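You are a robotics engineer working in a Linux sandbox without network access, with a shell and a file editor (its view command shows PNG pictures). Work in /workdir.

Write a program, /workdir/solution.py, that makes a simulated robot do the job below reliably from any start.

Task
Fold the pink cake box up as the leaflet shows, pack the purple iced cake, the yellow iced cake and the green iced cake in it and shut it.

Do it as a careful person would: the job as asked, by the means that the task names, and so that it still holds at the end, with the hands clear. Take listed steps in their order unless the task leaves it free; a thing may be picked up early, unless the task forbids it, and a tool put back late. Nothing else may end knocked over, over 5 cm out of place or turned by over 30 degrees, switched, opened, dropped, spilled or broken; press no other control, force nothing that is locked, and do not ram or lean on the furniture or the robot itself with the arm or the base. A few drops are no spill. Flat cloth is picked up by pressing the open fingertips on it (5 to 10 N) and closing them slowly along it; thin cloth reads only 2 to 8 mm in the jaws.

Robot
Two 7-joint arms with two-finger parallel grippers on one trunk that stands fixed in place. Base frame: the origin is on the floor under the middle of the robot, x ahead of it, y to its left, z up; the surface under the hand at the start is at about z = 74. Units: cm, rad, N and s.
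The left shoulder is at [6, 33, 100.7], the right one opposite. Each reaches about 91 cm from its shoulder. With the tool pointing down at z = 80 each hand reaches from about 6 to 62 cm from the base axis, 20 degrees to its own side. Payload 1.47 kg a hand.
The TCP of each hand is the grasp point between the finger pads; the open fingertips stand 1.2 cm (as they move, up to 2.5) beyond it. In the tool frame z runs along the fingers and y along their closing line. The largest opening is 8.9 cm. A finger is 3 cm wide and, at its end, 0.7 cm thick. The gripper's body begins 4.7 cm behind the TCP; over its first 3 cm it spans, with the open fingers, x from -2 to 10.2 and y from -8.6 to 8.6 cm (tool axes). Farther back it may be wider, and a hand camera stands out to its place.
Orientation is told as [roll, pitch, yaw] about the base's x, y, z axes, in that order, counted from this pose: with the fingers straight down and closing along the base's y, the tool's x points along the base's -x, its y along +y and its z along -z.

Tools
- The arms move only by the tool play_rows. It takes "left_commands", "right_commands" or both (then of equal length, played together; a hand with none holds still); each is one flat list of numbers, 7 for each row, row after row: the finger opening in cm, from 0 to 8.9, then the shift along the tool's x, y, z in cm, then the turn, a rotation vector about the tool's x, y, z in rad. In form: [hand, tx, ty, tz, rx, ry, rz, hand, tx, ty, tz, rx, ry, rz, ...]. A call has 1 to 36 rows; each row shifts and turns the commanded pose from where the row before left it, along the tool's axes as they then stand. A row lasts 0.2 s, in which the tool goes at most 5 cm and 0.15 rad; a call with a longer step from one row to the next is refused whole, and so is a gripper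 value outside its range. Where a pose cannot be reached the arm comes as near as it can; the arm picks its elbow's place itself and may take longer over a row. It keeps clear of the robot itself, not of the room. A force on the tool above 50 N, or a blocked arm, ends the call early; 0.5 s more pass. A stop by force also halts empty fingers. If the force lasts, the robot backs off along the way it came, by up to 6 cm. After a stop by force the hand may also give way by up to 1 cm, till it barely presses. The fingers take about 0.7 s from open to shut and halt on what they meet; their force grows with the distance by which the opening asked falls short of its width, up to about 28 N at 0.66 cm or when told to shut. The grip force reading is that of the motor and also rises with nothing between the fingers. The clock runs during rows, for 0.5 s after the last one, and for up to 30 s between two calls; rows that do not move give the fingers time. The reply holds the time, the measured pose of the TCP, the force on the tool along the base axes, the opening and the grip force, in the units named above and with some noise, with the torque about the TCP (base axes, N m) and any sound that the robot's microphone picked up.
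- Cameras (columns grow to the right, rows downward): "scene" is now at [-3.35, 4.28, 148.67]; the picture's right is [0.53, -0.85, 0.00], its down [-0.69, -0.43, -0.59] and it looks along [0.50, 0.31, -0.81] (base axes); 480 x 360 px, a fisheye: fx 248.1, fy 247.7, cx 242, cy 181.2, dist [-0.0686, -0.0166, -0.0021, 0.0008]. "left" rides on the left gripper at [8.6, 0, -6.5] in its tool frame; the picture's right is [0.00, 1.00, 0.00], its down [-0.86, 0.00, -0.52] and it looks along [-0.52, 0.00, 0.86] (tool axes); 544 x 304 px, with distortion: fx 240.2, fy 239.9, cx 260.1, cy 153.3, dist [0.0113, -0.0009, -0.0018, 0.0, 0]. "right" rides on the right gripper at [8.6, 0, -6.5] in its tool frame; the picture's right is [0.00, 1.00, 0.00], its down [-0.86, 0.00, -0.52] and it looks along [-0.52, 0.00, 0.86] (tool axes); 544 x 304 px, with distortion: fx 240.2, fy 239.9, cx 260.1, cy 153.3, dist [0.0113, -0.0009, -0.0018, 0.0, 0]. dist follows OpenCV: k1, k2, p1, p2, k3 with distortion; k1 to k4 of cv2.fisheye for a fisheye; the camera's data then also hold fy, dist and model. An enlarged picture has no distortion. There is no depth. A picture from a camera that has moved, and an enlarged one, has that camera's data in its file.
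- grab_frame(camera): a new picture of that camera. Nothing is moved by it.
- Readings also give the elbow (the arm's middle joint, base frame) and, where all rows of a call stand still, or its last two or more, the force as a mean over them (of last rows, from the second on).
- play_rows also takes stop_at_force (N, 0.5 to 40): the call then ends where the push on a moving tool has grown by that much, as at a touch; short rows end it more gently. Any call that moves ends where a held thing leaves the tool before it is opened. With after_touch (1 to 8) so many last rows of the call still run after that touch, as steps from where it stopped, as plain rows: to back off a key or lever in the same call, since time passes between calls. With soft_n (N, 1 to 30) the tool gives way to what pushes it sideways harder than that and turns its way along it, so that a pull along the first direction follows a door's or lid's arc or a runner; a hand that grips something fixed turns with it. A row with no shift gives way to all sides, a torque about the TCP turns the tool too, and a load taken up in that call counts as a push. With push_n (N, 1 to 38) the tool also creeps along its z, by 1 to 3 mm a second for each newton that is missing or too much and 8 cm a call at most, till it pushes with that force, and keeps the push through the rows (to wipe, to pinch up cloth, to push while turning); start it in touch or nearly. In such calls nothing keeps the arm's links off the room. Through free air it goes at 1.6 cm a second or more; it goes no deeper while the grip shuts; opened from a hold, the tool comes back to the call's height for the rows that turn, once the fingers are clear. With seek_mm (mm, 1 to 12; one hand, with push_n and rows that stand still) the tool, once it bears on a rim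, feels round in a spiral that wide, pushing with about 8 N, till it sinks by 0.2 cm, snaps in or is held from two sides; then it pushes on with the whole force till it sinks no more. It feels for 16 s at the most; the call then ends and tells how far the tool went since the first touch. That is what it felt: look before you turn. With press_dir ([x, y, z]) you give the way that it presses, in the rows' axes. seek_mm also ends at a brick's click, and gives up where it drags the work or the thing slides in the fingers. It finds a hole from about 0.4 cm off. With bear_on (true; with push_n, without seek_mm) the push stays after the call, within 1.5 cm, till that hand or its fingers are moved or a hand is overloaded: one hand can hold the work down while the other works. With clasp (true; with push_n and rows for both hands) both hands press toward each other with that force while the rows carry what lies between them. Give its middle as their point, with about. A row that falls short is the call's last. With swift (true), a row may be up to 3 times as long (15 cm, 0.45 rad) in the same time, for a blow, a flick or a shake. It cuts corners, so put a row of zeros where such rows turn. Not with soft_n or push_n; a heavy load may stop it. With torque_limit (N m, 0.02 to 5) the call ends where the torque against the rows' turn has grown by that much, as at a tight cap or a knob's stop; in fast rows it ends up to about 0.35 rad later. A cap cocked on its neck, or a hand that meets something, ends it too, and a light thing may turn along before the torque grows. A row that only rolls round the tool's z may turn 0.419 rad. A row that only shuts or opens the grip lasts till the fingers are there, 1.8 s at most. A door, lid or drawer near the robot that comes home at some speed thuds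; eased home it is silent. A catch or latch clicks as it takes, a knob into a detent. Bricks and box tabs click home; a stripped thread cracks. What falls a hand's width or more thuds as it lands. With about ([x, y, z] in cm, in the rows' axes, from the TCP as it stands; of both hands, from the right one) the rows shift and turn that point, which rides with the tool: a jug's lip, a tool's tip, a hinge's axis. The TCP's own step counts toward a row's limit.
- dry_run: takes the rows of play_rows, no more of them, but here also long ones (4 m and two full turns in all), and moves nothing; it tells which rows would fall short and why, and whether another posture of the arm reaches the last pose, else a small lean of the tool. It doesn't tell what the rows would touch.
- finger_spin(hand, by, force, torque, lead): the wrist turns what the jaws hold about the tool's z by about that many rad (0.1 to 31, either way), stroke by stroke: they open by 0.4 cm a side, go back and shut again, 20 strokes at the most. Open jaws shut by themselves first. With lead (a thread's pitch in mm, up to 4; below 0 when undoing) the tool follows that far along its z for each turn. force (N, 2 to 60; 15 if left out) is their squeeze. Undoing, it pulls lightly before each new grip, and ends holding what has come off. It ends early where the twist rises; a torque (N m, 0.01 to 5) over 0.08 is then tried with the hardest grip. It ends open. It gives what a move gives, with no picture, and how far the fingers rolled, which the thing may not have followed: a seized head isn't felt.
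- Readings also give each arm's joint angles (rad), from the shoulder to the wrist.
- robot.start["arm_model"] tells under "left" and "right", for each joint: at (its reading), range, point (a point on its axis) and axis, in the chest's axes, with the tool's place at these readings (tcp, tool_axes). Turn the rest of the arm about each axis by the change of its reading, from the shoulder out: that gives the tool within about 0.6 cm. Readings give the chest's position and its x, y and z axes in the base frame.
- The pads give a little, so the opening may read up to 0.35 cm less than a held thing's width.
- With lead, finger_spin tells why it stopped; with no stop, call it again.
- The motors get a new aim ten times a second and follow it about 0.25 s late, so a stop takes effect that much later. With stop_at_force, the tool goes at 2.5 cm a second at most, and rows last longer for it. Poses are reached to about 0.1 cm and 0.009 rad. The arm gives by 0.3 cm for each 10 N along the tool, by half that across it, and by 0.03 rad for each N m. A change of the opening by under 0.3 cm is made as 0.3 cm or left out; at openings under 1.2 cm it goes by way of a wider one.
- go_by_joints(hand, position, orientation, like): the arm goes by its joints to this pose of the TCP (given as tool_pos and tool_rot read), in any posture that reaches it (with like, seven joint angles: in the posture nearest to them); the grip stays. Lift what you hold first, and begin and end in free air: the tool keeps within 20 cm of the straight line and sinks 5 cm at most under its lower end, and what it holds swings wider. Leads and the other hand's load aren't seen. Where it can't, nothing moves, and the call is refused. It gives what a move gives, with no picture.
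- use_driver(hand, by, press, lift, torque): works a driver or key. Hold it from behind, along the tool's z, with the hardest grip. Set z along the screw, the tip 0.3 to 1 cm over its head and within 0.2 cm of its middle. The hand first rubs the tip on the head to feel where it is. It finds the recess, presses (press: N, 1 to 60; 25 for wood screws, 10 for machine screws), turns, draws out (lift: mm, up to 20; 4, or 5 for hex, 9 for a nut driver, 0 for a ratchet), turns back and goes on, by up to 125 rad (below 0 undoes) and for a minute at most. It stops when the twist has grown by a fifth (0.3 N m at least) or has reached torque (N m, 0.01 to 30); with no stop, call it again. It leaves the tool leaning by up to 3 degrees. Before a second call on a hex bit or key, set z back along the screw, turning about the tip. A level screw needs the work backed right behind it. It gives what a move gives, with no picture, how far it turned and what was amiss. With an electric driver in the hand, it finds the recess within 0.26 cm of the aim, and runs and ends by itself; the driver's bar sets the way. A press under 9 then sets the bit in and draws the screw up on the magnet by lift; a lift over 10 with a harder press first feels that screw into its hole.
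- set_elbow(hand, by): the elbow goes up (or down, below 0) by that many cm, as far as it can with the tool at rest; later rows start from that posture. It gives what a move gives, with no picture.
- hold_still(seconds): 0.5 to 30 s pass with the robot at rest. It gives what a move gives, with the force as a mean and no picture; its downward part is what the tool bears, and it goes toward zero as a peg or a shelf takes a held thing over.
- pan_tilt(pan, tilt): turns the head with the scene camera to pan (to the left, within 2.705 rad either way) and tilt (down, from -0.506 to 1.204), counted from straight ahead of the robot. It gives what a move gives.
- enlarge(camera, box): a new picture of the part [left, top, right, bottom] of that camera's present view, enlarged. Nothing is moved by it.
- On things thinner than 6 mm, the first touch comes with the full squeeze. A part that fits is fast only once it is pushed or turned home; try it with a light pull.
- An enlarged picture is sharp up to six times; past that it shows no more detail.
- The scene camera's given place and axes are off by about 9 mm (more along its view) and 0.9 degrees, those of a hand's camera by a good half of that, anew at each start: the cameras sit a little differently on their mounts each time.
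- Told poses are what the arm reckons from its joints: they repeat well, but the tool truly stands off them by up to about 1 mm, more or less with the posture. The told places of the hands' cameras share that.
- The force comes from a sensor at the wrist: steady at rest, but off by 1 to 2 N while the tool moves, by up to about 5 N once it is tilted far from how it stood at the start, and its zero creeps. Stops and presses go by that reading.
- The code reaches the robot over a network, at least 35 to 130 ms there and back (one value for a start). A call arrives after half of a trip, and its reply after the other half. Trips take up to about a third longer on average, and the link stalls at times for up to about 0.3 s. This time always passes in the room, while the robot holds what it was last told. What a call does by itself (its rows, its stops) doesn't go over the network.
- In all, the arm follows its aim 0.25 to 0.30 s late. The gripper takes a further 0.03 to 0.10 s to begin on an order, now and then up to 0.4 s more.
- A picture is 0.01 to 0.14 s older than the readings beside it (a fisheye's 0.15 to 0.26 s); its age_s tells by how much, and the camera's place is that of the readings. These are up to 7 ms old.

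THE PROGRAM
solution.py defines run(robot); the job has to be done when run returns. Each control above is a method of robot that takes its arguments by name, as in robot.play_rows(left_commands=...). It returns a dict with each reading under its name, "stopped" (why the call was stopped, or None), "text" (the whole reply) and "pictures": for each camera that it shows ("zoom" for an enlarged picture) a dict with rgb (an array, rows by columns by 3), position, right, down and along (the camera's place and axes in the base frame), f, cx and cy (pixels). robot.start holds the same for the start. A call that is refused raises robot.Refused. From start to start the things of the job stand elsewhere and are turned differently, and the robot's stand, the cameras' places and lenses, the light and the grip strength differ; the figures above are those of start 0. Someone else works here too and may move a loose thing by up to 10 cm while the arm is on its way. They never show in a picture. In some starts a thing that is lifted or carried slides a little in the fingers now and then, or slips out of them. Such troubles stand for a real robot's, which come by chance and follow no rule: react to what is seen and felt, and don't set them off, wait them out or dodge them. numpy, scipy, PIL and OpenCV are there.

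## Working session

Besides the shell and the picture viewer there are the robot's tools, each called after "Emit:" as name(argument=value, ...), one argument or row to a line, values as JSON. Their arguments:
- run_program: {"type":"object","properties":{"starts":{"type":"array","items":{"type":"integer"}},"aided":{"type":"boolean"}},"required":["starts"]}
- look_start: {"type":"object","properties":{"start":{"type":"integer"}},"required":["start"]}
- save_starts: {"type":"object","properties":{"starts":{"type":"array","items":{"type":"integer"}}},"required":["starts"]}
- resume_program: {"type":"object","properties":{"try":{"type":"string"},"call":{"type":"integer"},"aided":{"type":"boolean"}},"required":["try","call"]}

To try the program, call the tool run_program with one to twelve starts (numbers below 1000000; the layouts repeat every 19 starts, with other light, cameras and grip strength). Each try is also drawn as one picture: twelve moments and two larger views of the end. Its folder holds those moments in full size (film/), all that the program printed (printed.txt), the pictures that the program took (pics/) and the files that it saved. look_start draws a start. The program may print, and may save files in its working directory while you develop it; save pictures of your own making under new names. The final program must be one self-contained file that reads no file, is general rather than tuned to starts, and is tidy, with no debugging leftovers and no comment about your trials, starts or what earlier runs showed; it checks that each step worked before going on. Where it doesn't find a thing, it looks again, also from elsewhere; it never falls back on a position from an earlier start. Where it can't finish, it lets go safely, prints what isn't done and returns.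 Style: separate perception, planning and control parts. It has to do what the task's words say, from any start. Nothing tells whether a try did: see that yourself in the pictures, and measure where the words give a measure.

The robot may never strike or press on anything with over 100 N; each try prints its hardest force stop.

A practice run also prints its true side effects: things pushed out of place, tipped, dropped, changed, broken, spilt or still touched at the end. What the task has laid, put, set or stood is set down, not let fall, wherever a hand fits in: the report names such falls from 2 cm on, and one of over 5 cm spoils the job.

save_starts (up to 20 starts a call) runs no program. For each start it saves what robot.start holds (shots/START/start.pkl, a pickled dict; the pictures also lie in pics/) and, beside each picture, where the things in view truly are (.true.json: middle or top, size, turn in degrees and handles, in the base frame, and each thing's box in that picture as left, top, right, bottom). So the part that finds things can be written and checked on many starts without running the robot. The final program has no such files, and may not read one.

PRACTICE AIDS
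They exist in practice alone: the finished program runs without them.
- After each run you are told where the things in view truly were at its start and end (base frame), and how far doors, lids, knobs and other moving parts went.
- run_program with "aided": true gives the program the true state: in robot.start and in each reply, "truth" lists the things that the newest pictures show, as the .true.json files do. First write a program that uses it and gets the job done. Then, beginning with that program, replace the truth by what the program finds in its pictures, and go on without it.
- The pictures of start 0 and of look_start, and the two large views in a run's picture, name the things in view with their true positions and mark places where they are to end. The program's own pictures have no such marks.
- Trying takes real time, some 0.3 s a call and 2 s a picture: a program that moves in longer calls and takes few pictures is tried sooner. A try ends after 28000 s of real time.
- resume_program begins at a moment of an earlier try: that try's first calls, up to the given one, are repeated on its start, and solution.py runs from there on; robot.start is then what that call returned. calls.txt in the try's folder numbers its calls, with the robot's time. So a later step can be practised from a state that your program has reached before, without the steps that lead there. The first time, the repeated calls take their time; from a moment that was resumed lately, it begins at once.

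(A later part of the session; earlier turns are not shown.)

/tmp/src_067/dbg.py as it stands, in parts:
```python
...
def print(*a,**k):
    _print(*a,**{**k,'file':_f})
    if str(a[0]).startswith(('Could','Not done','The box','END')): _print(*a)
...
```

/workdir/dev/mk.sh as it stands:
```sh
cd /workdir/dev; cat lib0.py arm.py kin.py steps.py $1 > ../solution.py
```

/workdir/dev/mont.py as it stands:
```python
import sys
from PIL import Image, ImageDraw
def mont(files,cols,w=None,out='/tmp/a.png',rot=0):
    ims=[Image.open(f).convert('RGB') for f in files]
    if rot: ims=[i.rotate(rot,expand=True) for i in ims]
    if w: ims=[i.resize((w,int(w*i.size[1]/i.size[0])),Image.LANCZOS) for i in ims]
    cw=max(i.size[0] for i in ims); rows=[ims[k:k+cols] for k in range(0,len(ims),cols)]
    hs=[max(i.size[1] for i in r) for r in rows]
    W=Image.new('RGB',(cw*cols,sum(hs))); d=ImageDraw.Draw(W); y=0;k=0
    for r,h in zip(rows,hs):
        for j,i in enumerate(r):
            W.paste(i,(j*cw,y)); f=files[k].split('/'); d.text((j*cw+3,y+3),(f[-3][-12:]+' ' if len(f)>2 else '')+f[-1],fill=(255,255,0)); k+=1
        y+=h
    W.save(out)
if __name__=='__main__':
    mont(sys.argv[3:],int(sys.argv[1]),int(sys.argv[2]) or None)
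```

```bash
cd /workdir && cat runs/082_start1016/calls.txt | tail -22; ls runs/082_start1016/pics; sed -n 205,282p src/p3.py; grep -n "CARRY\b" src/*.py | head; sed -n 1,74p src/p4.py
```

```text
545 945.0 s hold_still
546 945.0 s grab_frame
547 945.1 s enlarge
548 945.3 s grab_frame
549 948.0 s play_rows
550 951.5 s go_by_joints
551 952.6 s hold_still
552 952.7 s grab_frame
553 954.1 s play_rows
554 955.2 s hold_still
555 955.3 s grab_frame
556 956.4 s play_rows
557 957.5 s hold_still
558 957.6 s grab_frame
559 959.2 s play_rows
560 960.4 s play_rows
561 960.5 s grab_frame
562 961.6 s hold_still
563 963.4 s pan_tilt
564 964.5 s hold_still
565 964.6 s grab_frame
566 964.7 s grab_frame
616_scene.json
616_scene.png
620_scene.json
620_scene.png
621_left.json
621_left.png
    @property
    def fits_tray(self):
        return self.lengthwise and not self.lean

    def at(self, foot):
        return Pose(foot + self.height * UP, stance(self.yaw, self.lean, self.yaw), self.shut + 2.6)


class Surroundings:
    """What a hand at a cake has to keep clear of, in the world: wall, leaflet, the other cakes and raised panels."""
    BODY = vec(*[(x, y * side, -7.2) for x, y in ((10.2, 1.6), (2, 8.6), (-2, 8.6)) for side in (-1, 1)], (-6, 0, -15))

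    def __init__(self, table, shoulder, box, cakes):
        self.table, self.shoulder, self.cakes = table, shoulder, vec(*[cake.centre for cake in cakes])
        edges = np.vstack([np.vstack(np.linspace(face, np.roll(face, 1, 0), 12)) for face, _ in box.slabs().values()])
        heights = edges[:, 2] - box.frame.origin[2]
        self.low, self.high = edges[heights > 1], edges[heights > 6]

    def room(self, pose):
        def distance(parts, points):
            return norm((parts[:, None] - points)[..., :2]).min(initial=np.inf)

        corners = vec(*[(x, y * (pose.gap / 2 + 0.8), 0) for x in (-1.5, 1.5) for y in (-1, 1)])
        fingers, body = pose.tip + corners @ pose.rot.T, pose.tip + self.BODY @ pose.rot.T
        stretch = wrist(pose) + CARRY * UP - self.shoulder
        forearm = wrist(pose) - 7.6 * stretch / norm(stretch)
        return min(self.table.wall - body[:, 1].max(), self.table.wall - 10.5 - forearm[1],
                   self.table.far - body[:, 0].max(), REACH + 1 - norm(stretch), distance(fingers, self.cakes) - 3,
                   distance(fingers, self.low), distance(body, self.high) - 1.5)

    def grasp(self, cake):
        """Take the cake by its ends with an upright hand if there is room for that."""
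        def merit(grasp):
            return (min(self.room(grasp.at(cake.centre)), 1.5) + 0.7 * grasp.lengthwise - abs(grasp.lean) / 40
                    - abs(grasp.yaw + 180) / 1000)

        forearm = heading(*(cake.centre - self.shoulder)[:2])
        bearings = [wrap(cake.yaw + 90 * quarter) for quarter in range(4)]
        return max((Grasp(bearing - 180, lean, bool(quarter % 2)) for quarter, bearing in enumerate(bearings)
                    for lean in (0, -12, 12, 24, 36) if abs(wrap(bearing - forearm)) < 150), key=merit)

    def parking_spot(self, cake, grasp, frames):
        """The nearest free spot on this hand's side of the box, from which the cake can go straight to the tray."""
        spots = self.table.free_spots(6)
        spots = spots[out_of_the_way(spots, frames, 1.5) & (frames[-1].to_local(spots)[:, 1] * self.shoulder[1] > 0)]
        for spot in spots[np.argsort(norm(spots - cake.centre))]:
            if norm(spot - self.cakes).min() > 8 and self.room(grasp.at(spot)) > 1:
                later = self.grasp(cake._replace(centre=spot))
                if later.fits_tray and self.room(later.at(spot)) > 1.7:
                    return spot
        raise Trouble('there is no free spot for a cake')


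def route_to_slot(start, slot, side):
    """Way points of a cake's foot (box frame): low over the table, round the raised lid, then over the wall.
    The hand has room to turn at the second one."""
    if side == LEFT:
        lane = np.clip(start[1], 30, 35)
        approach = [(start[0], lane, start[2]), (15.5, lane, CARRY), (15.5, slot[1] + 3, CARRY),
                    (12.5, slot[1], OVER_WALL)]
    else:
        approach = [(start[0], -16, start[2]), (slot[0], -16, CARRY), (slot[0], -11.5, OVER_WALL)]
    return vec(*approach, (*slot[:2], OVER_WALL))


# ------------------------------------------------------------------------------------ folding strokes

# One hand holds the box down while the other folds: which hand, where, how it stands and how it pulls.
Hold = namedtuple('Hold', 'side spot rot pull')
FLOOR_FAR = Hold(LEFT, vec(2, 0, 0), stance(-180, 45, 60), vec(5, 0))
FLOOR_NEAR = Hold(RIGHT, vec(-1, 0, 0), stance(-30, 45, -120), vec(-5, 0))
FLOOR_BACK = Hold(LEFT, vec(0, 2.5, 0), stance(-180, 38, 90), vec(0, 0))
LID_FAR = Hold(RIGHT, vec(2, 17.5, 0), stance(-180, 45, -80), vec(5, 0))
LID_NEAR = Hold(RIGHT, vec(-2, 17.5, 0), stance(-180, 45, -100), vec(-5, 0))
LID_BACK = Hold(RIGHT, vec(0, 12.5, 0), stance(-180, 42, -90), vec(0, -4))


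def holding_force(spot, shoulder):
src/p3.py:191:CARRY, OVER_WALL = 3.0, WALL + 0.9      # heights of a carried cake's foot
src/p3.py:229:        stretch = wrist(pose) + CARRY * UP - self.shoulder
src/p3.py:263:        approach = [(start[0], lane, start[2]), (15.5, lane, CARRY), (15.5, slot[1] + 3, CARRY),
src/p3.py:266:        approach = [(start[0], -16, start[2]), (slot[0], -16, CARRY), (slot[0], -11.5, OVER_WALL)]
src/p5.py:280:            hand.shift(0, 0, OVER_WALL if self.in_tray(self.cakes[colour]) else CARRY, step=1.5)


# ======================================================================================================
# Control
# ======================================================================================================

class Rig:
    """The robot, with poses and forces told in the box's frame."""

    def __init__(self, robot, box):
        self.robot, self.box, self.readings = robot, box, robot.start
        self.clicks, self.wall = 0, np.inf
        self.cameras = {name: Camera(name) for name in (LEFT, RIGHT, SCENE)}
        self.hands = {side: Hand(self, side) for side in (LEFT, RIGHT)}
        self.overview = None

    @property
    def frame(self):
        return self.box.frame

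    def local(self, tip, rot=None, gap=None):
        """A pose that is given in the world."""
        return Pose(self.frame.to_local(tip), None if rot is None else self.frame.rot.T @ rot, gap)

    def call(self, control, **arguments):
        try:
            reply = getattr(self.robot, control)(**arguments)
        except self.robot.Refused as refusal:
            raise Trouble(f'{control} was refused: {refusal}') from None
        if 'left_tool_pos' in reply:
            self.readings = reply
        self.clicks += ''.join(re.findall(r'heard:.*', reply.get('text', ''))).count('click')
        return reply

    def wait(self, seconds):
        self.call('hold_still', seconds=seconds)

    def look(self, name):
        picture = Picture(self.call('grab_frame', camera=name)['pictures'][name], self.cameras[name])
        if name == SCENE:
            self.overview = picture
        return picture

    def zoom(self, points):
        """An enlarged picture from the head camera that holds these points of the world."""
        pixels, size = self.overview.project(points), vec(*self.overview.rgb.shape[1::-1])
        half = size / 2 * min(1, ((np.ptp(pixels, axis=0) + 24) / size).max())
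        middle = np.clip((pixels.min(0) + pixels.max(0)) / 2, half, size - half)
        reply = self.call('enlarge', camera=SCENE, box=[*(middle - half).tolist(), *(middle + half).tolist()])
        return Picture(reply['pictures']['zoom'], self.cameras[SCENE])

    def move(self, ways, step=4.0, swing=0.13, **options):
        """Take each hand through its way points. Returns True if that ended early at a touch."""
        paths = {hand: trace(hand.pose(), poses, step, swing) for hand, poses in ways.items()}
        count, done, restarts = max(map(len, paths.values())), 0, 0
        while done < count:
            rows = range(done, min(count, done + 36))
            commands = {hand.side + '_commands': hand.rows([path[min(i, len(path) - 1)] for i in rows])
                        for hand, path in paths.items()}
            stopped = self.call('play_rows', **commands, **options)['stopped']
            for hand in paths:
                hand.update_aim(bool(stopped) or 'push_n' in options)
            if not stopped:
                done = rows.stop
            elif 'as much as was asked' in stopped:
                return True
            elif 'held thing left' not in stopped or restarts > 4 or any(hand.has_dropped() for hand in paths):
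                raise Trouble(stopped)
            else:       # the fingers have only come off the card, or the cake has shifted in them
                restarts += 1
                done += int(re.search(r'row (\d+)', stopped).group(1)) - 1
        return False
```

Emit:
resume_program(
  try="081_start1016",
  call=559,
)

```text
start 1016: the program ran to its end; ended at 964 s after 6 calls; force stops 0; side effects: none; picture: runs/083_start1016/film.png
truly, at the start (base frame, cm): pink cake box middle [46.5, 19.9, 74.1], turned -72.0 degrees; purple iced cake middle [53.7, 43.2, 75.2], turned -58.0 degrees; pink cake box inside top [46.7, 20.0, 74.3], turned -72.0 degrees; yellow iced cake middle [29.3, 34.1, 75.2], turned 91.0 degrees; green iced cake middle [35.3, -13.0, 75.2], turned -87.0 degrees; pink cake box right front ear middle [41.1, 6.9, 74.1], turned to -0.0 degrees (shut 90.0, open 0.0); pink cake box left front ear middle [34.6, 27.5, 74.1], turned to -0.0 degrees (shut 90.0, open 0.0); pink cake box right side middle [49.8, 9.6, 74.1], turned to 0.0 degrees (shut 90.0, open 0.0); pink cake box left side middle [43.2, 30.2, 74.1], turned to 0.0 degrees (shut 90.0, open 0.0); pink cake box right back ear middle [58.1, 12.3, 74.1], turned to 0.0 degrees (shut 90.0, open 0.0); pink cake box front wall middle [38.1, 17.2, 74.1], turned to -0.0 degrees (shut 90.0, open 0.0); pink cake box wall top middle [35.7, 16.5, 74.1], turned to -0.0 degrees (shut 90.0, open 0.0); pink cake box left back ear middle [51.6, 32.8, 74.1], turned to 0.0 degrees (shut 90.0, open 0.0); pink cake box inner wall middle [33.4, 15.7, 74.1], turned to 0.0 degrees (shut 90.0, open 0.0); pink cake box back wall middle [54.9, 22.6, 74.1], turned to -0.0 degrees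 (shut 90.0, open 0.0); pink cake box right lid wing middle [66.0, 15.8, 74.1], turned to 0.0 degrees (shut 90.0, open 0.0)
truly, at the end (base frame, cm): pink cake box middle [47.0, 2.7, 74.1], turned -3.0 degrees; purple iced cake middle [53.7, 43.2, 75.2], turned -58.0 degrees; pink cake box inside top [47.0, 2.9, 74.3], turned -3.0 degrees; yellow iced cake middle [31.8, 36.6, 75.2], turned 91.0 degrees; green iced cake middle [34.9, -19.4, 75.2], turned -87.0 degrees; napkin middle [53.0, -34.4, 75.9], its own corners [[51.6, -37.1, 74.0], [42.5, -32.7, 74.1], [51.8, -25.9, 74.6], [65.9, -41.5, 74.1]], 24% lying open; pink cake box wall top middle [46.6, -3.6, 78.5], turned to 81.8 degrees (shut 90.0, open 0.0); pink cake box lid flap middle [47.9, 18.8, 88.6], turned to 66.2 degrees (shut 90.0, open 0.0); pink cake box front wall middle [46.6, -4.0, 76.3], turned to 89.4 degrees (shut 90.0, open 0.0); pink cake box lid middle [47.7, 16.0, 82.2], turned to 6.3 degrees (shut 90.0, open 0.0); pink cake box inner wall middle [46.6, -3.3, 76.4], turned to 97.2 degrees (shut 90.0, open 0.0); pink cake box right lid wing middle [55.7, 14.4, 83.4], turned to 94.0 degrees (shut 90.0, open 0.0); pink cake box left lid wing middle [39.6, 15.3, 83.4], turned to 94.3 degrees (shut 90.0, open 0.0); pink cake box back wall middle [47.4, 10.8, 75.7], turned to 46.8 degrees (shut 90.0, open 0.0); pink cake box left side middle [38.3, 3.2, 76.3], turned to 89.8 degrees (shut 90.0, open 0.0); pink cake box right side middle [55.6, 2.2, 76.3], turned to 90.8 degrees (shut 90.0, open 0.0)
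truly, parts that move: pink cake box right front ear turns from 90 (shut) to 0 (open) degrees: -0 at the start, -70.6 to 147.4 on the way, 89.6 at the end; pink cake box left front ear turns from 90 (shut) to 0 (open) degrees: -0 at the start, -70 to 149.4 on the way, 89.5 at the end; pink cake box right side turns from 90 (shut) to 0 (open) degrees: 0 at the start, -0.3 to 158.2 on the way, 90.8 at the end; pink cake box left side turns from 90 (shut) to 0 (open) degrees: 0 at the start, 0 to 158 on the way, 89.8 at the end; pink cake box right back ear turns from 90 (shut) to 0 (open) degrees: 0 at the start, -70.5 to 144.6 on the way, 87.2 at the end; pink cake box front wall turns from 90 (shut) to 0 (open) degrees: -0 at the start, -0 to 90.7 on the way, 89.4 at the end; pink cake box wall top turns from 90 (shut) to 0 (open) degrees: -0 at the start, -0.1 to 98.8 on the way, 81.8 at the end; pink cake box left back ear turns from 90 (shut) to 0 (open) degrees: 0 at the start, -70 to 142.1 on the way, 86.2 at the end
start None
    left_tool_pos [53.42, 43.2, 79.27]
    left_tool_rot [0.002, -0.208, 0.536]
    left_contact_force [0.2, -0.4, 0.6]
    left_moment [0.06, 0.04, 0.01]
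    left_grip_width 5.37
    left_gripper_force 0.0
    left_joint angles [-0.281, 0.255, 0.07, 2.358, -0.255, 0.342, -2.59]
    left_elbow [17.98, 36.11, 127.69]
time: 959.2
left_tool_pos: [53.42, 43.2, 79.27]
left_tool_rot: [0.002, -0.208, 0.536]
left_contact_force: [0.2, -0.4, 0.6]
left_mean force: [0.06, -0.3, 0.6]
left_moment: [0.06, 0.04, 0.01]
left_grip_width: 5.37
left_gripper_force: 0.0
left_joint angles: [-0.281, 0.255, 0.07, 2.358, -0.255, 0.342, -2.59]
left_elbow: [17.98, 36.11, 127.69]
right_tool_pos: [44.26, -24.75, 94.53]
right_tool_rot: [-0.002, -0.002, 3.138]
right_contact_force: [-0.2, -0.7, -0.1]
right_mean force: [-0.26, -0.62, -0.14]
right_moment: [0.11, -0.02, 0.01]
right_grip_width: 2.96
right_gripper_force: 0.2
right_joint angles
still None
    left_tool_pos [53.42, 43.2, 79.27]
    left_tool_rot [0.002, -0.208, 0.536]
    left_contact_force [0.1, -0.4, 0.6]
    left_moment [0.06, 0.03, 0.01]
    left_grip_width 5.37
    left_gripper_force 0.1
    left_joint angles [-0.281, 0.255, 0.07, 2.358, -0.255, 0.342, -2.59]
    left_elbow [17.98, 36.11, 127.69]
```

```bash
cd /workdir && ls runs/083_start1016/pics; tail -22 runs/083_start1016/calls.txt; python3 dev/mont.py 2 640 runs/083_start1016/pics/*scene.png runs/083_start1016/pics/*left.png; cat runs/081_start1016/pics/603_left.json | head -c 700; echo; cat runs/081_start1016/pics/606_left.json | head -c 700; echo; cat runs/081_start1016/pics/609_left.json | head -c 700
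```

```text
615_scene.json
615_scene.png
619_scene.json
619_scene.png
620_left.json
620_left.png
544 943.9 s go_by_joints
545 945.0 s hold_still
546 945.0 s grab_frame
547 945.1 s enlarge
548 945.3 s grab_frame
549 948.0 s play_rows
550 951.5 s go_by_joints
551 952.6 s hold_still
552 952.7 s grab_frame
553 954.1 s play_rows
554 955.2 s hold_still
555 955.3 s grab_frame
556 956.4 s play_rows
557 957.5 s hold_still
558 957.6 s grab_frame
559 959.2 s play_rows
560 959.3 s grab_frame
561 960.4 s hold_still
562 962.2 s pan_tilt
563 963.3 s hold_still
564 963.4 s grab_frame
565 963.5 s grab_frame
{"position": [48.07, 35.65, 89.1], "right": [-0.7708, 0.6371, 0.0061], "down": [0.4683, 0.5601, 0.6834], "along": [0.4319, 0.5296, -0.73], "f": 240.2, "cx": 260.1, "cy": 153.3, "fy": 239.9, "dist": [0.0113, -0.0009, -0.0018, 0.0, 0], "model": "radial", "age_s": 0.027}
{"position": [45.15, 38.2, 83.08], "right": [-0.5144, 0.8576, 0.0049], "down": [0.6281, 0.3729, 0.683], "along": [0.5838, 0.3544, -0.7305], "f": 240.2, "cx": 260.1, "cy": 153.3, "fy": 239.9, "dist": [0.0113, -0.0009, -0.0018, 0.0, 0], "model": "radial", "age_s": 0.016}
{"position": [45.17, 38.06, 80.91], "right": [-0.5118, 0.8592, 0.0014], "down": [0.6241, 0.3706, 0.6879], "along": [0.5905, 0.3529, -0.7259], "f": 240.2, "cx": 260.1, "cy": 153.3, "fy": 239.9, "dist": [0.0113, -0.0009, -0.0018, 0.0, 0], "model": "radial", "age_s": 0.045}
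```

View /tmp/a.png

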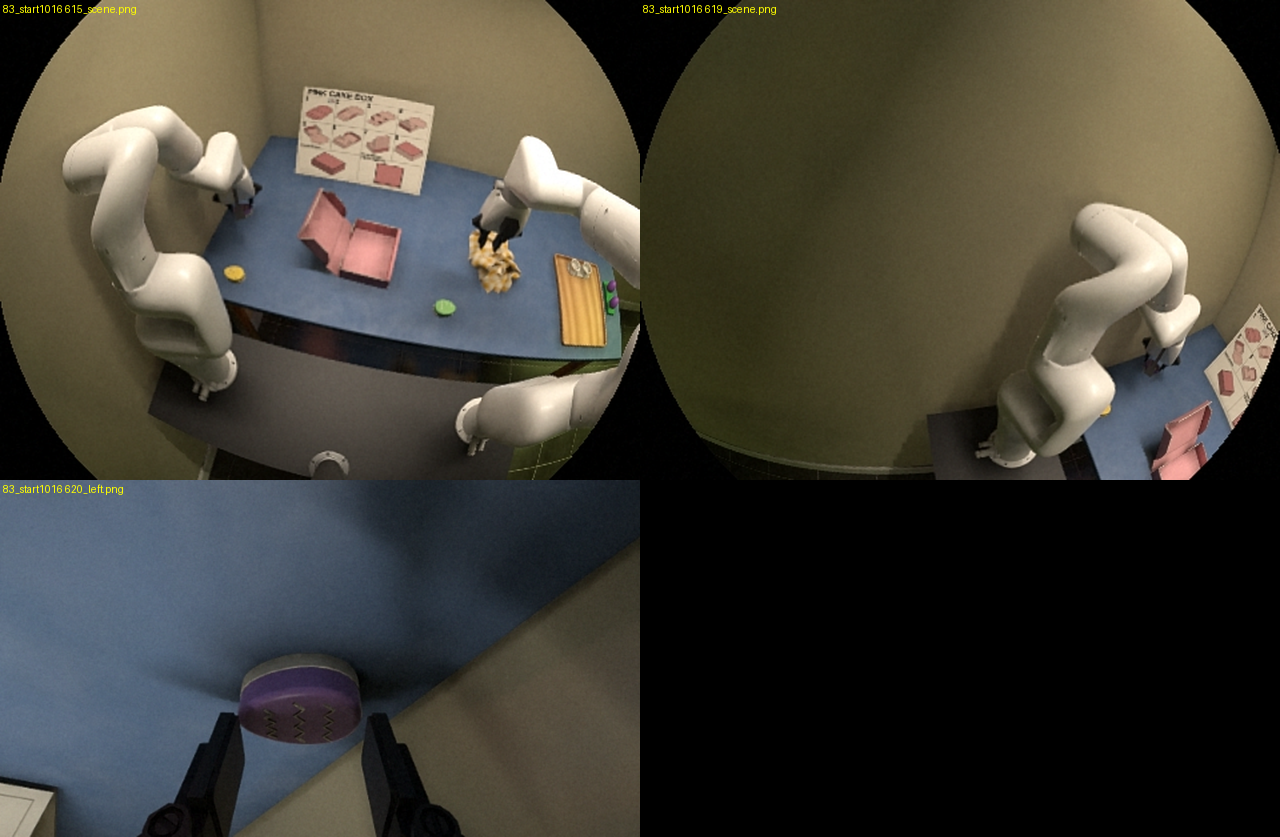

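```bash
cd /workdir && cat > solution.py <<'EOF'
import numpy as np
from scipy.spatial.transform import Rotation
def show(tag, r):
    print(tag, r.get('stopped'), r['left_tool_pos'], r['left_tool_rot'], 'F', r['left_contact_force'], 'M', r['left_moment'], 'q', r['left_joint angles'], 'el', r['left_elbow'])
def run(robot):
    r = robot.start
    show('start', r)
    print(r['text'][-400:])
    print([j['range'] for j in robot.start['arm_model']['left']['joints']] if 'arm_model' in robot.start and 'joints' in robot.start['arm_model']['left'] else str(robot.start.get('arm_model'))[:900])
    R = Rotation.from_euler('xyz', r['left_tool_rot']).as_matrix() @ np.diag([-1., 1, -1])
    g = 7.9
    down = (np.array([0, 0, -0.5]) @ R).tolist()
    print(robot.dry_run(left_commands=[g, *down, 0, 0, 0] * 5)['text'][:500])
    for i in range(5):
        r = robot.play_rows(left_commands=[g, *down, 0, 0, 0])
        show(f'down{i}', r)
        r = robot.hold_still(seconds=0.5)
        show('  still', r)
    up = (np.array([0, 0, 1.5]) @ R).tolist()
    r = robot.play_rows(left_commands=[g, *up, 0, 0, 0] * 2)
    show('up', r)
EOF
```

```text
(no output)
```

Emit:
resume_program(
  try="081_start1016",
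  call=554,
)

```text
start 1016: the program ran to its end; ended at 967 s after 12 calls; force stops 0; side effects: none; picture: runs/084_start1016/film.png
truly, at the start (base frame, cm): pink cake box middle [46.5, 19.9, 74.1], turned -72.0 degrees; purple iced cake middle [53.7, 43.2, 75.2], turned -58.0 degrees; pink cake box inside top [46.7, 20.0, 74.3], turned -72.0 degrees; yellow iced cake middle [29.3, 34.1, 75.2], turned 91.0 degrees; green iced cake middle [35.3, -13.0, 75.2], turned -87.0 degrees; pink cake box right front ear middle [41.1, 6.9, 74.1], turned to -0.0 degrees (shut 90.0, open 0.0); pink cake box left front ear middle [34.6, 27.5, 74.1], turned to -0.0 degrees (shut 90.0, open 0.0); pink cake box right side middle [49.8, 9.6, 74.1], turned to 0.0 degrees (shut 90.0, open 0.0); pink cake box left side middle [43.2, 30.2, 74.1], turned to 0.0 degrees (shut 90.0, open 0.0); pink cake box right back ear middle [58.1, 12.3, 74.1], turned to 0.0 degrees (shut 90.0, open 0.0); pink cake box front wall middle [38.1, 17.2, 74.1], turned to -0.0 degrees (shut 90.0, open 0.0); pink cake box wall top middle [35.7, 16.5, 74.1], turned to -0.0 degrees (shut 90.0, open 0.0); pink cake box left back ear middle [51.6, 32.8, 74.1], turned to 0.0 degrees (shut 90.0, open 0.0); pink cake box inner wall middle [33.4, 15.7, 74.1], turned to 0.0 degrees (shut 90.0, open 0.0); pink cake box back wall middle [54.9, 22.6, 74.1], turned to -0.0 degrees (shut 90.0, open 0.0); pink cake box right lid wing middle [66.0, 15.8, 74.1], turned to 0.0 degrees (shut 90.0, open 0.0)
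truly, at the end (base frame, cm): pink cake box middle [47.0, 2.7, 74.1], turned -3.0 degrees; purple iced cake middle [53.8, 43.1, 75.2], turned -58.0 degrees; pink cake box inside top [47.0, 2.9, 74.3], turned -3.0 degrees; yellow iced cake middle [31.8, 36.6, 75.2], turned 91.0 degrees; green iced cake middle [34.9, -19.4, 75.2], turned -87.0 degrees; napkin middle [53.0, -34.4, 75.9], its own corners [[51.6, -37.1, 74.0], [42.5, -32.7, 74.1], [51.8, -25.9, 74.6], [65.9, -41.5, 74.1]], 24% lying open; pink cake box lid flap middle [47.9, 18.8, 88.6], turned to 66.2 degrees (shut 90.0, open 0.0); pink cake box wall top middle [46.6, -3.6, 78.5], turned to 81.8 degrees (shut 90.0, open 0.0); pink cake box lid middle [47.7, 16.0, 82.2], turned to 6.3 degrees (shut 90.0, open 0.0); pink cake box front wall middle [46.6, -4.0, 76.3], turned to 89.4 degrees (shut 90.0, open 0.0); pink cake box inner wall middle [46.6, -3.3, 76.4], turned to 97.2 degrees (shut 90.0, open 0.0); pink cake box right lid wing middle [55.7, 14.4, 83.4], turned to 94.0 degrees (shut 90.0, open 0.0); pink cake box left front ear middle [40.7, -3.3, 76.3], turned to 89.5 degrees (shut 90.0, open 0.0); pink cake box right front ear middle [52.5, -4.0, 76.3], turned to 89.6 degrees (shut 90.0, open 0.0); pink cake box left lid wing middle [39.6, 15.3, 83.4], turned to 94.3 degrees (shut 90.0, open 0.0); pink cake box back wall middle [47.4, 10.8, 75.7], turned to 46.8 degrees (shut 90.0, open 0.0)
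truly, parts that move: pink cake box right front ear turns from 90 (shut) to 0 (open) degrees: -0 at the start, -70.6 to 147.4 on the way, 89.6 at the end; pink cake box left front ear turns from 90 (shut) to 0 (open) degrees: -0 at the start, -70 to 149.4 on the way, 89.5 at the end; pink cake box right side turns from 90 (shut) to 0 (open) degrees: 0 at the start, -0.3 to 158.2 on the way, 90.8 at the end; pink cake box left side turns from 90 (shut) to 0 (open) degrees: 0 at the start, 0 to 158 on the way, 89.8 at the end; pink cake box right back ear turns from 90 (shut) to 0 (open) degrees: 0 at the start, -70.5 to 144.6 on the way, 87.2 at the end; pink cake box front wall turns from 90 (shut) to 0 (open) degrees: -0 at the start, -0 to 90.7 on the way, 89.4 at the end; pink cake box wall top turns from 90 (shut) to 0 (open) degrees: -0 at the start, -0.1 to 98.8 on the way, 81.8 at the end; pink cake box left back ear turns from 90 (shut) to 0 (open) degrees: 0 at the start, -70 to 142.1 on the way, 86.2 at the end
6809], [-0.5403, 0.7871, 0.2976], [-0.8057, -0.586, 0.0869], [-0.5882, 0.8088, 0.0004], [-0.0006, -0.0009, 1.0]], 'slides': [False, False, False, False, False, False, False], 'tcp': [31.93, 40.53, 3.18], 'tool_axes': [[-1.0, 0.0002, -0.0006], [0.0002, 1.0, 0.0009], [0.0006, 0.0009, -1.0]]}, 'right': {'at': [0.58224, 0.20735, 0.16458, 1.52071, -0.03438, 1.41633, -2.3932], 'range': [[-3.05433, 3.05433], [-2.02458, 2.05949], [
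every row is in reach
down0 None [53.51, 43.26, 78.18] [0.009, -0.209, 0.536] F [0.5, -1.2, 1.1] M [0.13, 0.09, 0.03] q [-0.264, 0.286, 0.049, 2.354, -0.283, 0.316, -2.562] el [18.9, 36.19, 127.31]
  still None [53.51, 43.25, 78.19] [0.007, -0.209, 0.534] F [0.1, -1.8, 0.9] M [0.16, 0.06, 0.09] q [-0.267, 0.286, 0.052, 2.354, -0.279, 0.316, -2.567] el [18.9, 36.19, 127.31]
down1 None [53.52, 43.26, 77.77] [0.007, -0.209, 0.534] F [-0.3, -2.5, 2.2] M [0.28, 0.07, 0.14] q [-0.264, 0.298, 0.047, 2.353, -0.286, 0.304, -2.56] el [19.2, 36.31, 127.2]
  still None [53.55, 43.18, 77.75] [0.003, -0.209, 0.532] F [0.5, -0.8, 1.1] M [0.11, 0.1, 0.03] q [-0.269, 0.3, 0.052, 2.354, -0.281, 0.302, -2.569] el [19.2, 36.38, 127.2]
down2 None [53.55, 43.25, 77.44] [0.005, -0.211, 0.534] F [0.4, -0.5, 0.9] M [0.06, 0.08, 0.01] q [-0.264, 0.309, 0.044, 2.353, -0.29, 0.291, -2.56] el [19.49, 36.39, 127.02]
  still None [53.56, 43.17, 77.4] [0.004, -0.213, 0.532] F [0.2, 0.0, 1.0] M [0.01, 0.06, 0.0] q [-0.265, 0.311, 0.047, 2.354, -0.288, 0.286, -2.562] el [19.49, 36.39, 127.02]
down3 None [53.62, 43.17, 77.1] [0.003, -0.216, 0.532] F [-0.1, -0.4, 0.7] M [0.06, 0.02, 0.01] q [-0.26, 0.321, 0.04, 2.353, -0.297, 0.274, -2.555] el [19.81, 36.5, 126.79]
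  still None [53.61, 43.17, 77.09] [0.003, -0.216, 0.532] F [0.2, -0.4, 0.8] M [0.06, 0.05, 0.01] q [-0.26, 0.321, 0.04, 2.353, -0.297, 0.274, -2.555] el [19.81, 36.5, 126.79]
down4 None [53.63, 43.12, 76.69] [0.004, -0.216, 0.531] F [0.3, -0.7, 1.0] M [0.11, 0.07, 0.02] q [-0.255, 0.335, 0.035, 2.351, -0.304, 0.264, -2.546] el [20.1, 36.51, 126.69]
  still None [53.63, 43.11, 76.69] [0.004, -0.216, 0.531] F [0.3, -0.7, 0.8] M [0.1, 0.06, 0.02] q [-0.255, 0.333, 0.035, 2.351, -0.304, 0.264, -2.548] el [20.1, 36.51, 126.69]
up stopped in row 2 (left hand): the arm was blocked (forearm on something outside); the commanded pose is now the measured one [53.65, 41.78, 76.77] [0.004, -0.216, 0.527] F [0.1, 0.0, 0.4] M [0.01, 0.04, -0.01] q [-0.223, 0.321, 0.031, 2.361, -0.323, 0.269, -2.503] el [19.88, 36.0, 126.81]
```

```bash
cd /workdir && cp dev/keep/final2.py solution.py; sed -n 335,400p src/p2.py; sed -n 40,125p src/p3.py; sed -n 188,212p src/p3.py; sed -n 160,232p src/p5.py
```

```text
class Table:
    """The free table top as the pictures show it, and how far it reaches to each side of the blank."""
    CELL = 0.25

    def __init__(self, pictures, box, cakes):
        middle = box.frame.to_world(MIDDLE)
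        self.grid = grid = plan_view(middle, 60, 70, self.CELL)
        free = np.zeros(grid.shape[:2], np.uint8)
        for slab in box.slabs().values():
            fill(free, (slab - grid[0, 0])[..., :2] / self.CELL, 1)
        free = cv2.dilate(free, np.ones((9, 9))) > 0
        for cake in cakes:
            free |= norm(grid - cake.centre) < 5
        for picture in pictures:
            rgb = picture.colours_at(grid)
            table = is_table(rgb)
            if table.any():
                free |= table & (rgb[..., 2] > 0.55 * np.percentile(rgb[table, 2], 70))
        blocked = cv2.morphologyEx((~free).astype(np.uint8), cv2.MORPH_OPEN, np.ones((5, 5)))
        self.room = cv2.distanceTransform(1 - blocked, cv2.DIST_L2, 5) * self.CELL
        x, y = grid[0, :, 0], grid[:, 0, 1]
        self.front, self.far = self._run(x, middle[0], blocked[np.abs(y - middle[1]) < 12].sum(0))
        self.right, self.left = self._run(y, middle[1], blocked[:, (x > self.front + 3) & (x < self.far - 3)].sum(1))
        self.wall = self.left + 1

    def _run(self, places, start, blocked):
        ends = places[blocked * self.CELL > 3]
        return ends[ends < start].max(initial=places[0]), ends[ends > start].min(initial=places[-1])

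    def free_spots(self, radius):
        return self.grid[::4, ::4][self.room[::4, ::4] > radius]
    """Cut the straight lines through some poses into rows."""
    path = []
    for way in ways:
        end = Pose(*[old if new is None else new for old, new in zip(start, way)])
        shift, opening = end.tip - start.tip, end.gap - start.gap
        twist = Rotation.from_matrix(start.rot.T @ end.rot).as_rotvec()
        count = int(max(norm(shift) / step, norm(twist) / swing, abs(opening) / 2.5)) + 1
        path += [Pose(start.tip + t * shift, start.rot @ Rotation.from_rotvec(t * twist).as_matrix(),
                      start.gap + t * opening) for t in np.arange(1, count + 1) / count]
        start = end
    return path


class Arm:
    """An arm's kinematics, for choosing postures with the elbow up and the joints off their limits."""

    def __init__(self, start, side):
        model, chest, axes = start['arm_model'][side], vec(*start['chest position']), vec(*start['chest axes'])
        self.zero, (self.lowest, self.highest) = vec(*model['at']), vec(*model['range']).T
        self.points, self.axes = chest + model['point'] @ axes, model['axis'] @ axes
        self.tcp, self.rot = chest + model['tcp'] @ axes, (model['tool_axes'] @ axes).T
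        self.shoulder = self.points[0]

    def forward(self, joints):
        turns = Rotation.from_rotvec(self.axes * (joints - self.zero)[:, None]).as_matrix()
        rot, shift, points, axes = np.eye(3), np.zeros(3), np.zeros((7, 3)), np.zeros((7, 3))
        for i in range(7):
            points[i], axes[i] = rot @ self.points[i] + shift, rot @ self.axes[i]
            rot = rot @ turns[i]
            shift = points[i] - rot @ self.points[i]
        return rot @ self.tcp + shift, rot @ self.rot, points, axes

    def swivel(self, joints):
        shoulder, _, _, elbow, wrist = self.forward(joints)[2][:5]
        along = (wrist - shoulder) / norm(wrist - shoulder)
        top = UP - along * along[2]
        return np.arctan2((elbow - shoulder) @ np.cross(top, along), (elbow - shoulder) @ top)

    def solve(self, tcp, rot, swivel, joints):
        for _ in range(30):
            at, axes_at, points, axes = self.forward(joints)
            now = self.swivel(joints)
            error = np.r_[(tcp - at) / 30, Rotation.from_matrix(rot @ axes_at.T).as_rotvec(), swivel - now]
            if np.abs(error).max() < 1e-3:
                return wrap(joints, -np.pi, 2 * np.pi)
            swivel_slope = [(self.swivel(joints + 1e-4 * step) - now) / 1e-4 for step in np.eye(7)[:4]] + [0] * 3
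            slope = np.vstack([np.cross(axes, at - points).T / 30, axes.T, swivel_slope])
            change = slope.T @ np.linalg.solve(slope @ slope.T + 1e-4 * np.eye(7), error)
            joints = joints + change * min(1, 0.5 / np.abs(change).max())
        return None

    def posture(self, tcp, rot, present, wall, may_flip):
        x, y, _ = tcp - WRIST * rot[:, 2] - self.shoulder
        best = (np.inf, None)
        for swivel in (0, -20, 20, -40):
            for bend in ((0, 0.9), (0, -0.7), (1.4, 0.7), (-1.4, 0.7)):
                if best[0] < abs(swivel) / 40:
                    continue
                guess = vec(np.arctan2(y, x) * self.axes[0, 2], 0.4, 0, 1.9, *bend, 0)
                joints = self.solve(tcp, rot, np.radians(swivel), guess)
                margin = 0 if joints is None else np.minimum(joints - self.lowest, self.highest - joints).min()
                if margin > 0.05 and (may_flip or joints[5] > 0):
                    cost = (abs(swivel) / 40 + 6 * max(0, 0.5 - margin) + 0.1 * np.abs(joints - present).sum()
                            + 0.3 * abs(joints[4]) + 3 * max(0, 0.4 - abs(joints[5]))
                            + max(0, self.forward(joints)[2][2:, 1].max() + 12 - wall))
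                    best = min(best, (cost, joints), key=lambda option: option[0])
        return best[1]


def passing_height(box, start, end):
    """How high a fingertip has to go between two points (box frame): over a raised lid that is near its way."""
    corners = box.frame.to_local(np.concatenate([slab[0] for slab in box.slabs().values()]))
    near = norm((np.linspace(start, end, 12)[:, None] - corners)[..., :2]).min(0) < 11
    top = corners[near, 2].max(initial=0)
    return top + 6 if top > 10 else 0


def view_pose(target, bearing, height, shoulder):
    """A pose whose camera looks at the target from that bearing, or from as near to it as the arm reaches."""
    rot, camera = stance(bearing - 180), target + height * (UP + 0.6 * level(bearing))
    stretch = camera - rot @ (CAMERA_PLACE + WRIST * UP) - shoulder
    camera = camera - stretch * (1, 1, 0) * max(0, 1 - (REACH - 3.5) / norm(stretch))
    rot = Rotation.from_rotvec(np.cross(rot @ CAMERA_AXIS, (target - camera) / norm(target - camera))).as_matrix() @ rot
    return Pose(camera - rot @ (CAMERA_PLACE - tip_length(8.9) * UP), rot, 8.9)


# --------------------------------------------------------------------------------- carrying the cakes

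SLOTS = [vec(x, 0.6, 2 * HALF) for x in (-4.95, 0, 4.95)]
CARRY, OVER_WALL = 3.0, WALL + 0.9      # heights of a carried cake's foot


class Grasp(namedtuple('Grasp', 'yaw lean lengthwise')):
    """A way to hold a cake: by its ends or by its sides, with the hand leant away from its camera."""

    @property
    def shut(self):
        return 5.4 if self.lengthwise else 3.75

    @property
    def height(self):
        return max(0.6, 0.3 + 1.5 * abs(sin(self.lean)))

    @property
    def fits_tray(self):
        return self.lengthwise and not self.lean

    def at(self, foot):
        return Pose(foot + self.height * UP, stance(self.yaw, self.lean, self.yaw), self.shut + 2.6)



    # ------------------------------------------------------------------------------- getting ready

    def find_blank(self):
        for pan in (0.25, 0.7, -0.2):
            self.rig.call('pan_tilt', pan=pan, tilt=0.95)
            self.rig.wait(0.5)
            picture = self.rig.look(SCENE)
            guess_cast(picture)
            self.box.frame, score = search_box(picture, self.box)
            if score > 0.55:
                fit_box(self.box, [picture], reaches=(2, 1))
                return
            self.right.jump(self.rig.local(AHEAD + (-10, -45, 28), stance(-180)))
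        raise Trouble('the blank is not to be seen')

    def survey(self):
        """Find the blank, feel the table's height, calibrate the cameras on the blank and map the table."""
        self.find_blank()
        self.rest(self.right)
        self.left.jump(self.rig.local(self.box.frame.to_world(MIDDLE + 14 * UP), stance(-180), 0))
        self.left.touch(Pose(MIDDLE + 2.5 * UP), 5)
        touched = self.box.frame.to_world(self.left.pose(measured=True).tip)
        self.box.frame.origin[2] = touched[2] - 2 * HALF - 0.05
        self.left.shift(0, 0, 14)
        pictures = self.views(self.left, (0, 0), (0, -90), (16, -90)) + [self.rig.look(SCENE)]
        pictures += self.views(self.left, (-3, 90))
        self.calibrate(pictures + [self.close_up()])
        if np.any(np.abs(self.box.frame.to_local(touched) - MIDDLE) > (7.5, 19, 1)):
            raise Trouble('the blank has moved')
        self.map_table(pictures)
        self.rest(self.left)
        pictures += self.views(self.right, (-8, 0), (-6, -90)) + [self.rig.look(SCENE)]
        self.rest(self.right)
        pictures += [self.rig.look(SCENE), self.close_up()]
        self.calibrate(pictures)
        for colour in CAKES:
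            self.search_cake(colour, pictures)
        self.map_table(pictures)
        self.goal = work_frame(self.table, self.box.frame.origin[2])

    def map_table(self, pictures):
        for colour in CAKES:
            self.see_cake(colour, pictures, self.box.frame.to_world(MIDDLE), 48)
        self.table = Table(pictures, self.box, self.cakes.values())
        self.rig.wall = self.table.wall

    def place_blank(self):
        """Move the cakes out of the way, and slide the blank stroke by stroke to where it is folded."""
        for _ in range(16):
            self.rest(self.left)
            self.rest(self.right)
            self.locate(self.left, self.right)
            frames = slide_path(self.box.frame, self.goal, self.table)
            pictures = [self.rig.look(SCENE)]
            for colour in CAKES:
                self.see_cake(colour, pictures, self.box.frame.to_world(MIDDLE), 48)
            in_the_way = [colour for colour in CAKES if not out_of_the_way(self.cakes[colour].centre, frames)]
            if in_the_way:
                for colour in in_the_way:
                    hand = self.hand_for(colour)
                    self.take(colour, hand)
                    self.park(colour, hand, frames)
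            elif norm(self.box.frame.origin - self.goal.origin) > 1.2 or abs(wrap(self.box.frame.yaw)) > 4:
                self.slide(first_stroke(frames))
            else:
                pictures = self.views(self.left, (0, -90), (0, 90))
                self.rest(self.left)
                pictures += self.views(self.right, (-5, 180), (-5, 0))
                self.rest(self.right)
                return self.calibrate(pictures + [self.close_up()])
        raise Trouble('the blank does not get there')
```

```bash
cd /workdir; ls dev; cat src/mk.sh; ls shots | head -40
```

```text
arm.py
cal.py
cam.py
crop.py
d.py
e1.py
e10.py
e11.py
e12.py
e13.py
e14.py
e15.py
e16.py
e17.py
e18.py
e18_ok.py
e19.py
e2.py
e3.py
e4.py
e5.py
e6.py
e7.py
e8.py
e9.py
ed.py
grips.py
held.py
keep
kin.py
lib0.py
logs.py
mk.sh
mont.py
plan19.py
roll.py
steps.py
tr.py
#!/bin/bash
# mk.sh            -> final ; mk.sh dbg 'PYCODE' ; mk.sh resume 'RUN RUN..' STEP 'PYCODE'
cd /workdir/src; cat p1.py p2.py p3.py p4.py p5.py > ../solution.py
if [ "$1" = dbg ]; then cat dbg.py >> ../solution.py; echo "$2" >> ../solution.py; fi
if [ "$1" = resume ]; then cat dbg.py >> ../solution.py
 for r in $2; do echo "STATES.append('$(cat ../runs/$r/state$3.txt)'); FIRST=$3" >> ../solution.py; echo $r $(grep "^STEP $3 " ../runs/$r/dbg.txt); done; echo "$4" >> ../solution.py; fi
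python3 -m pyflakes ../solution.py 2>/dev/null | head; python3 -c "exec(open('/workdir/solution.py').read())"; wc -l ../solution.py
0
1
10
11
12
13
14
15
16
17
18
2
3
4
5
6
7
8
9
```

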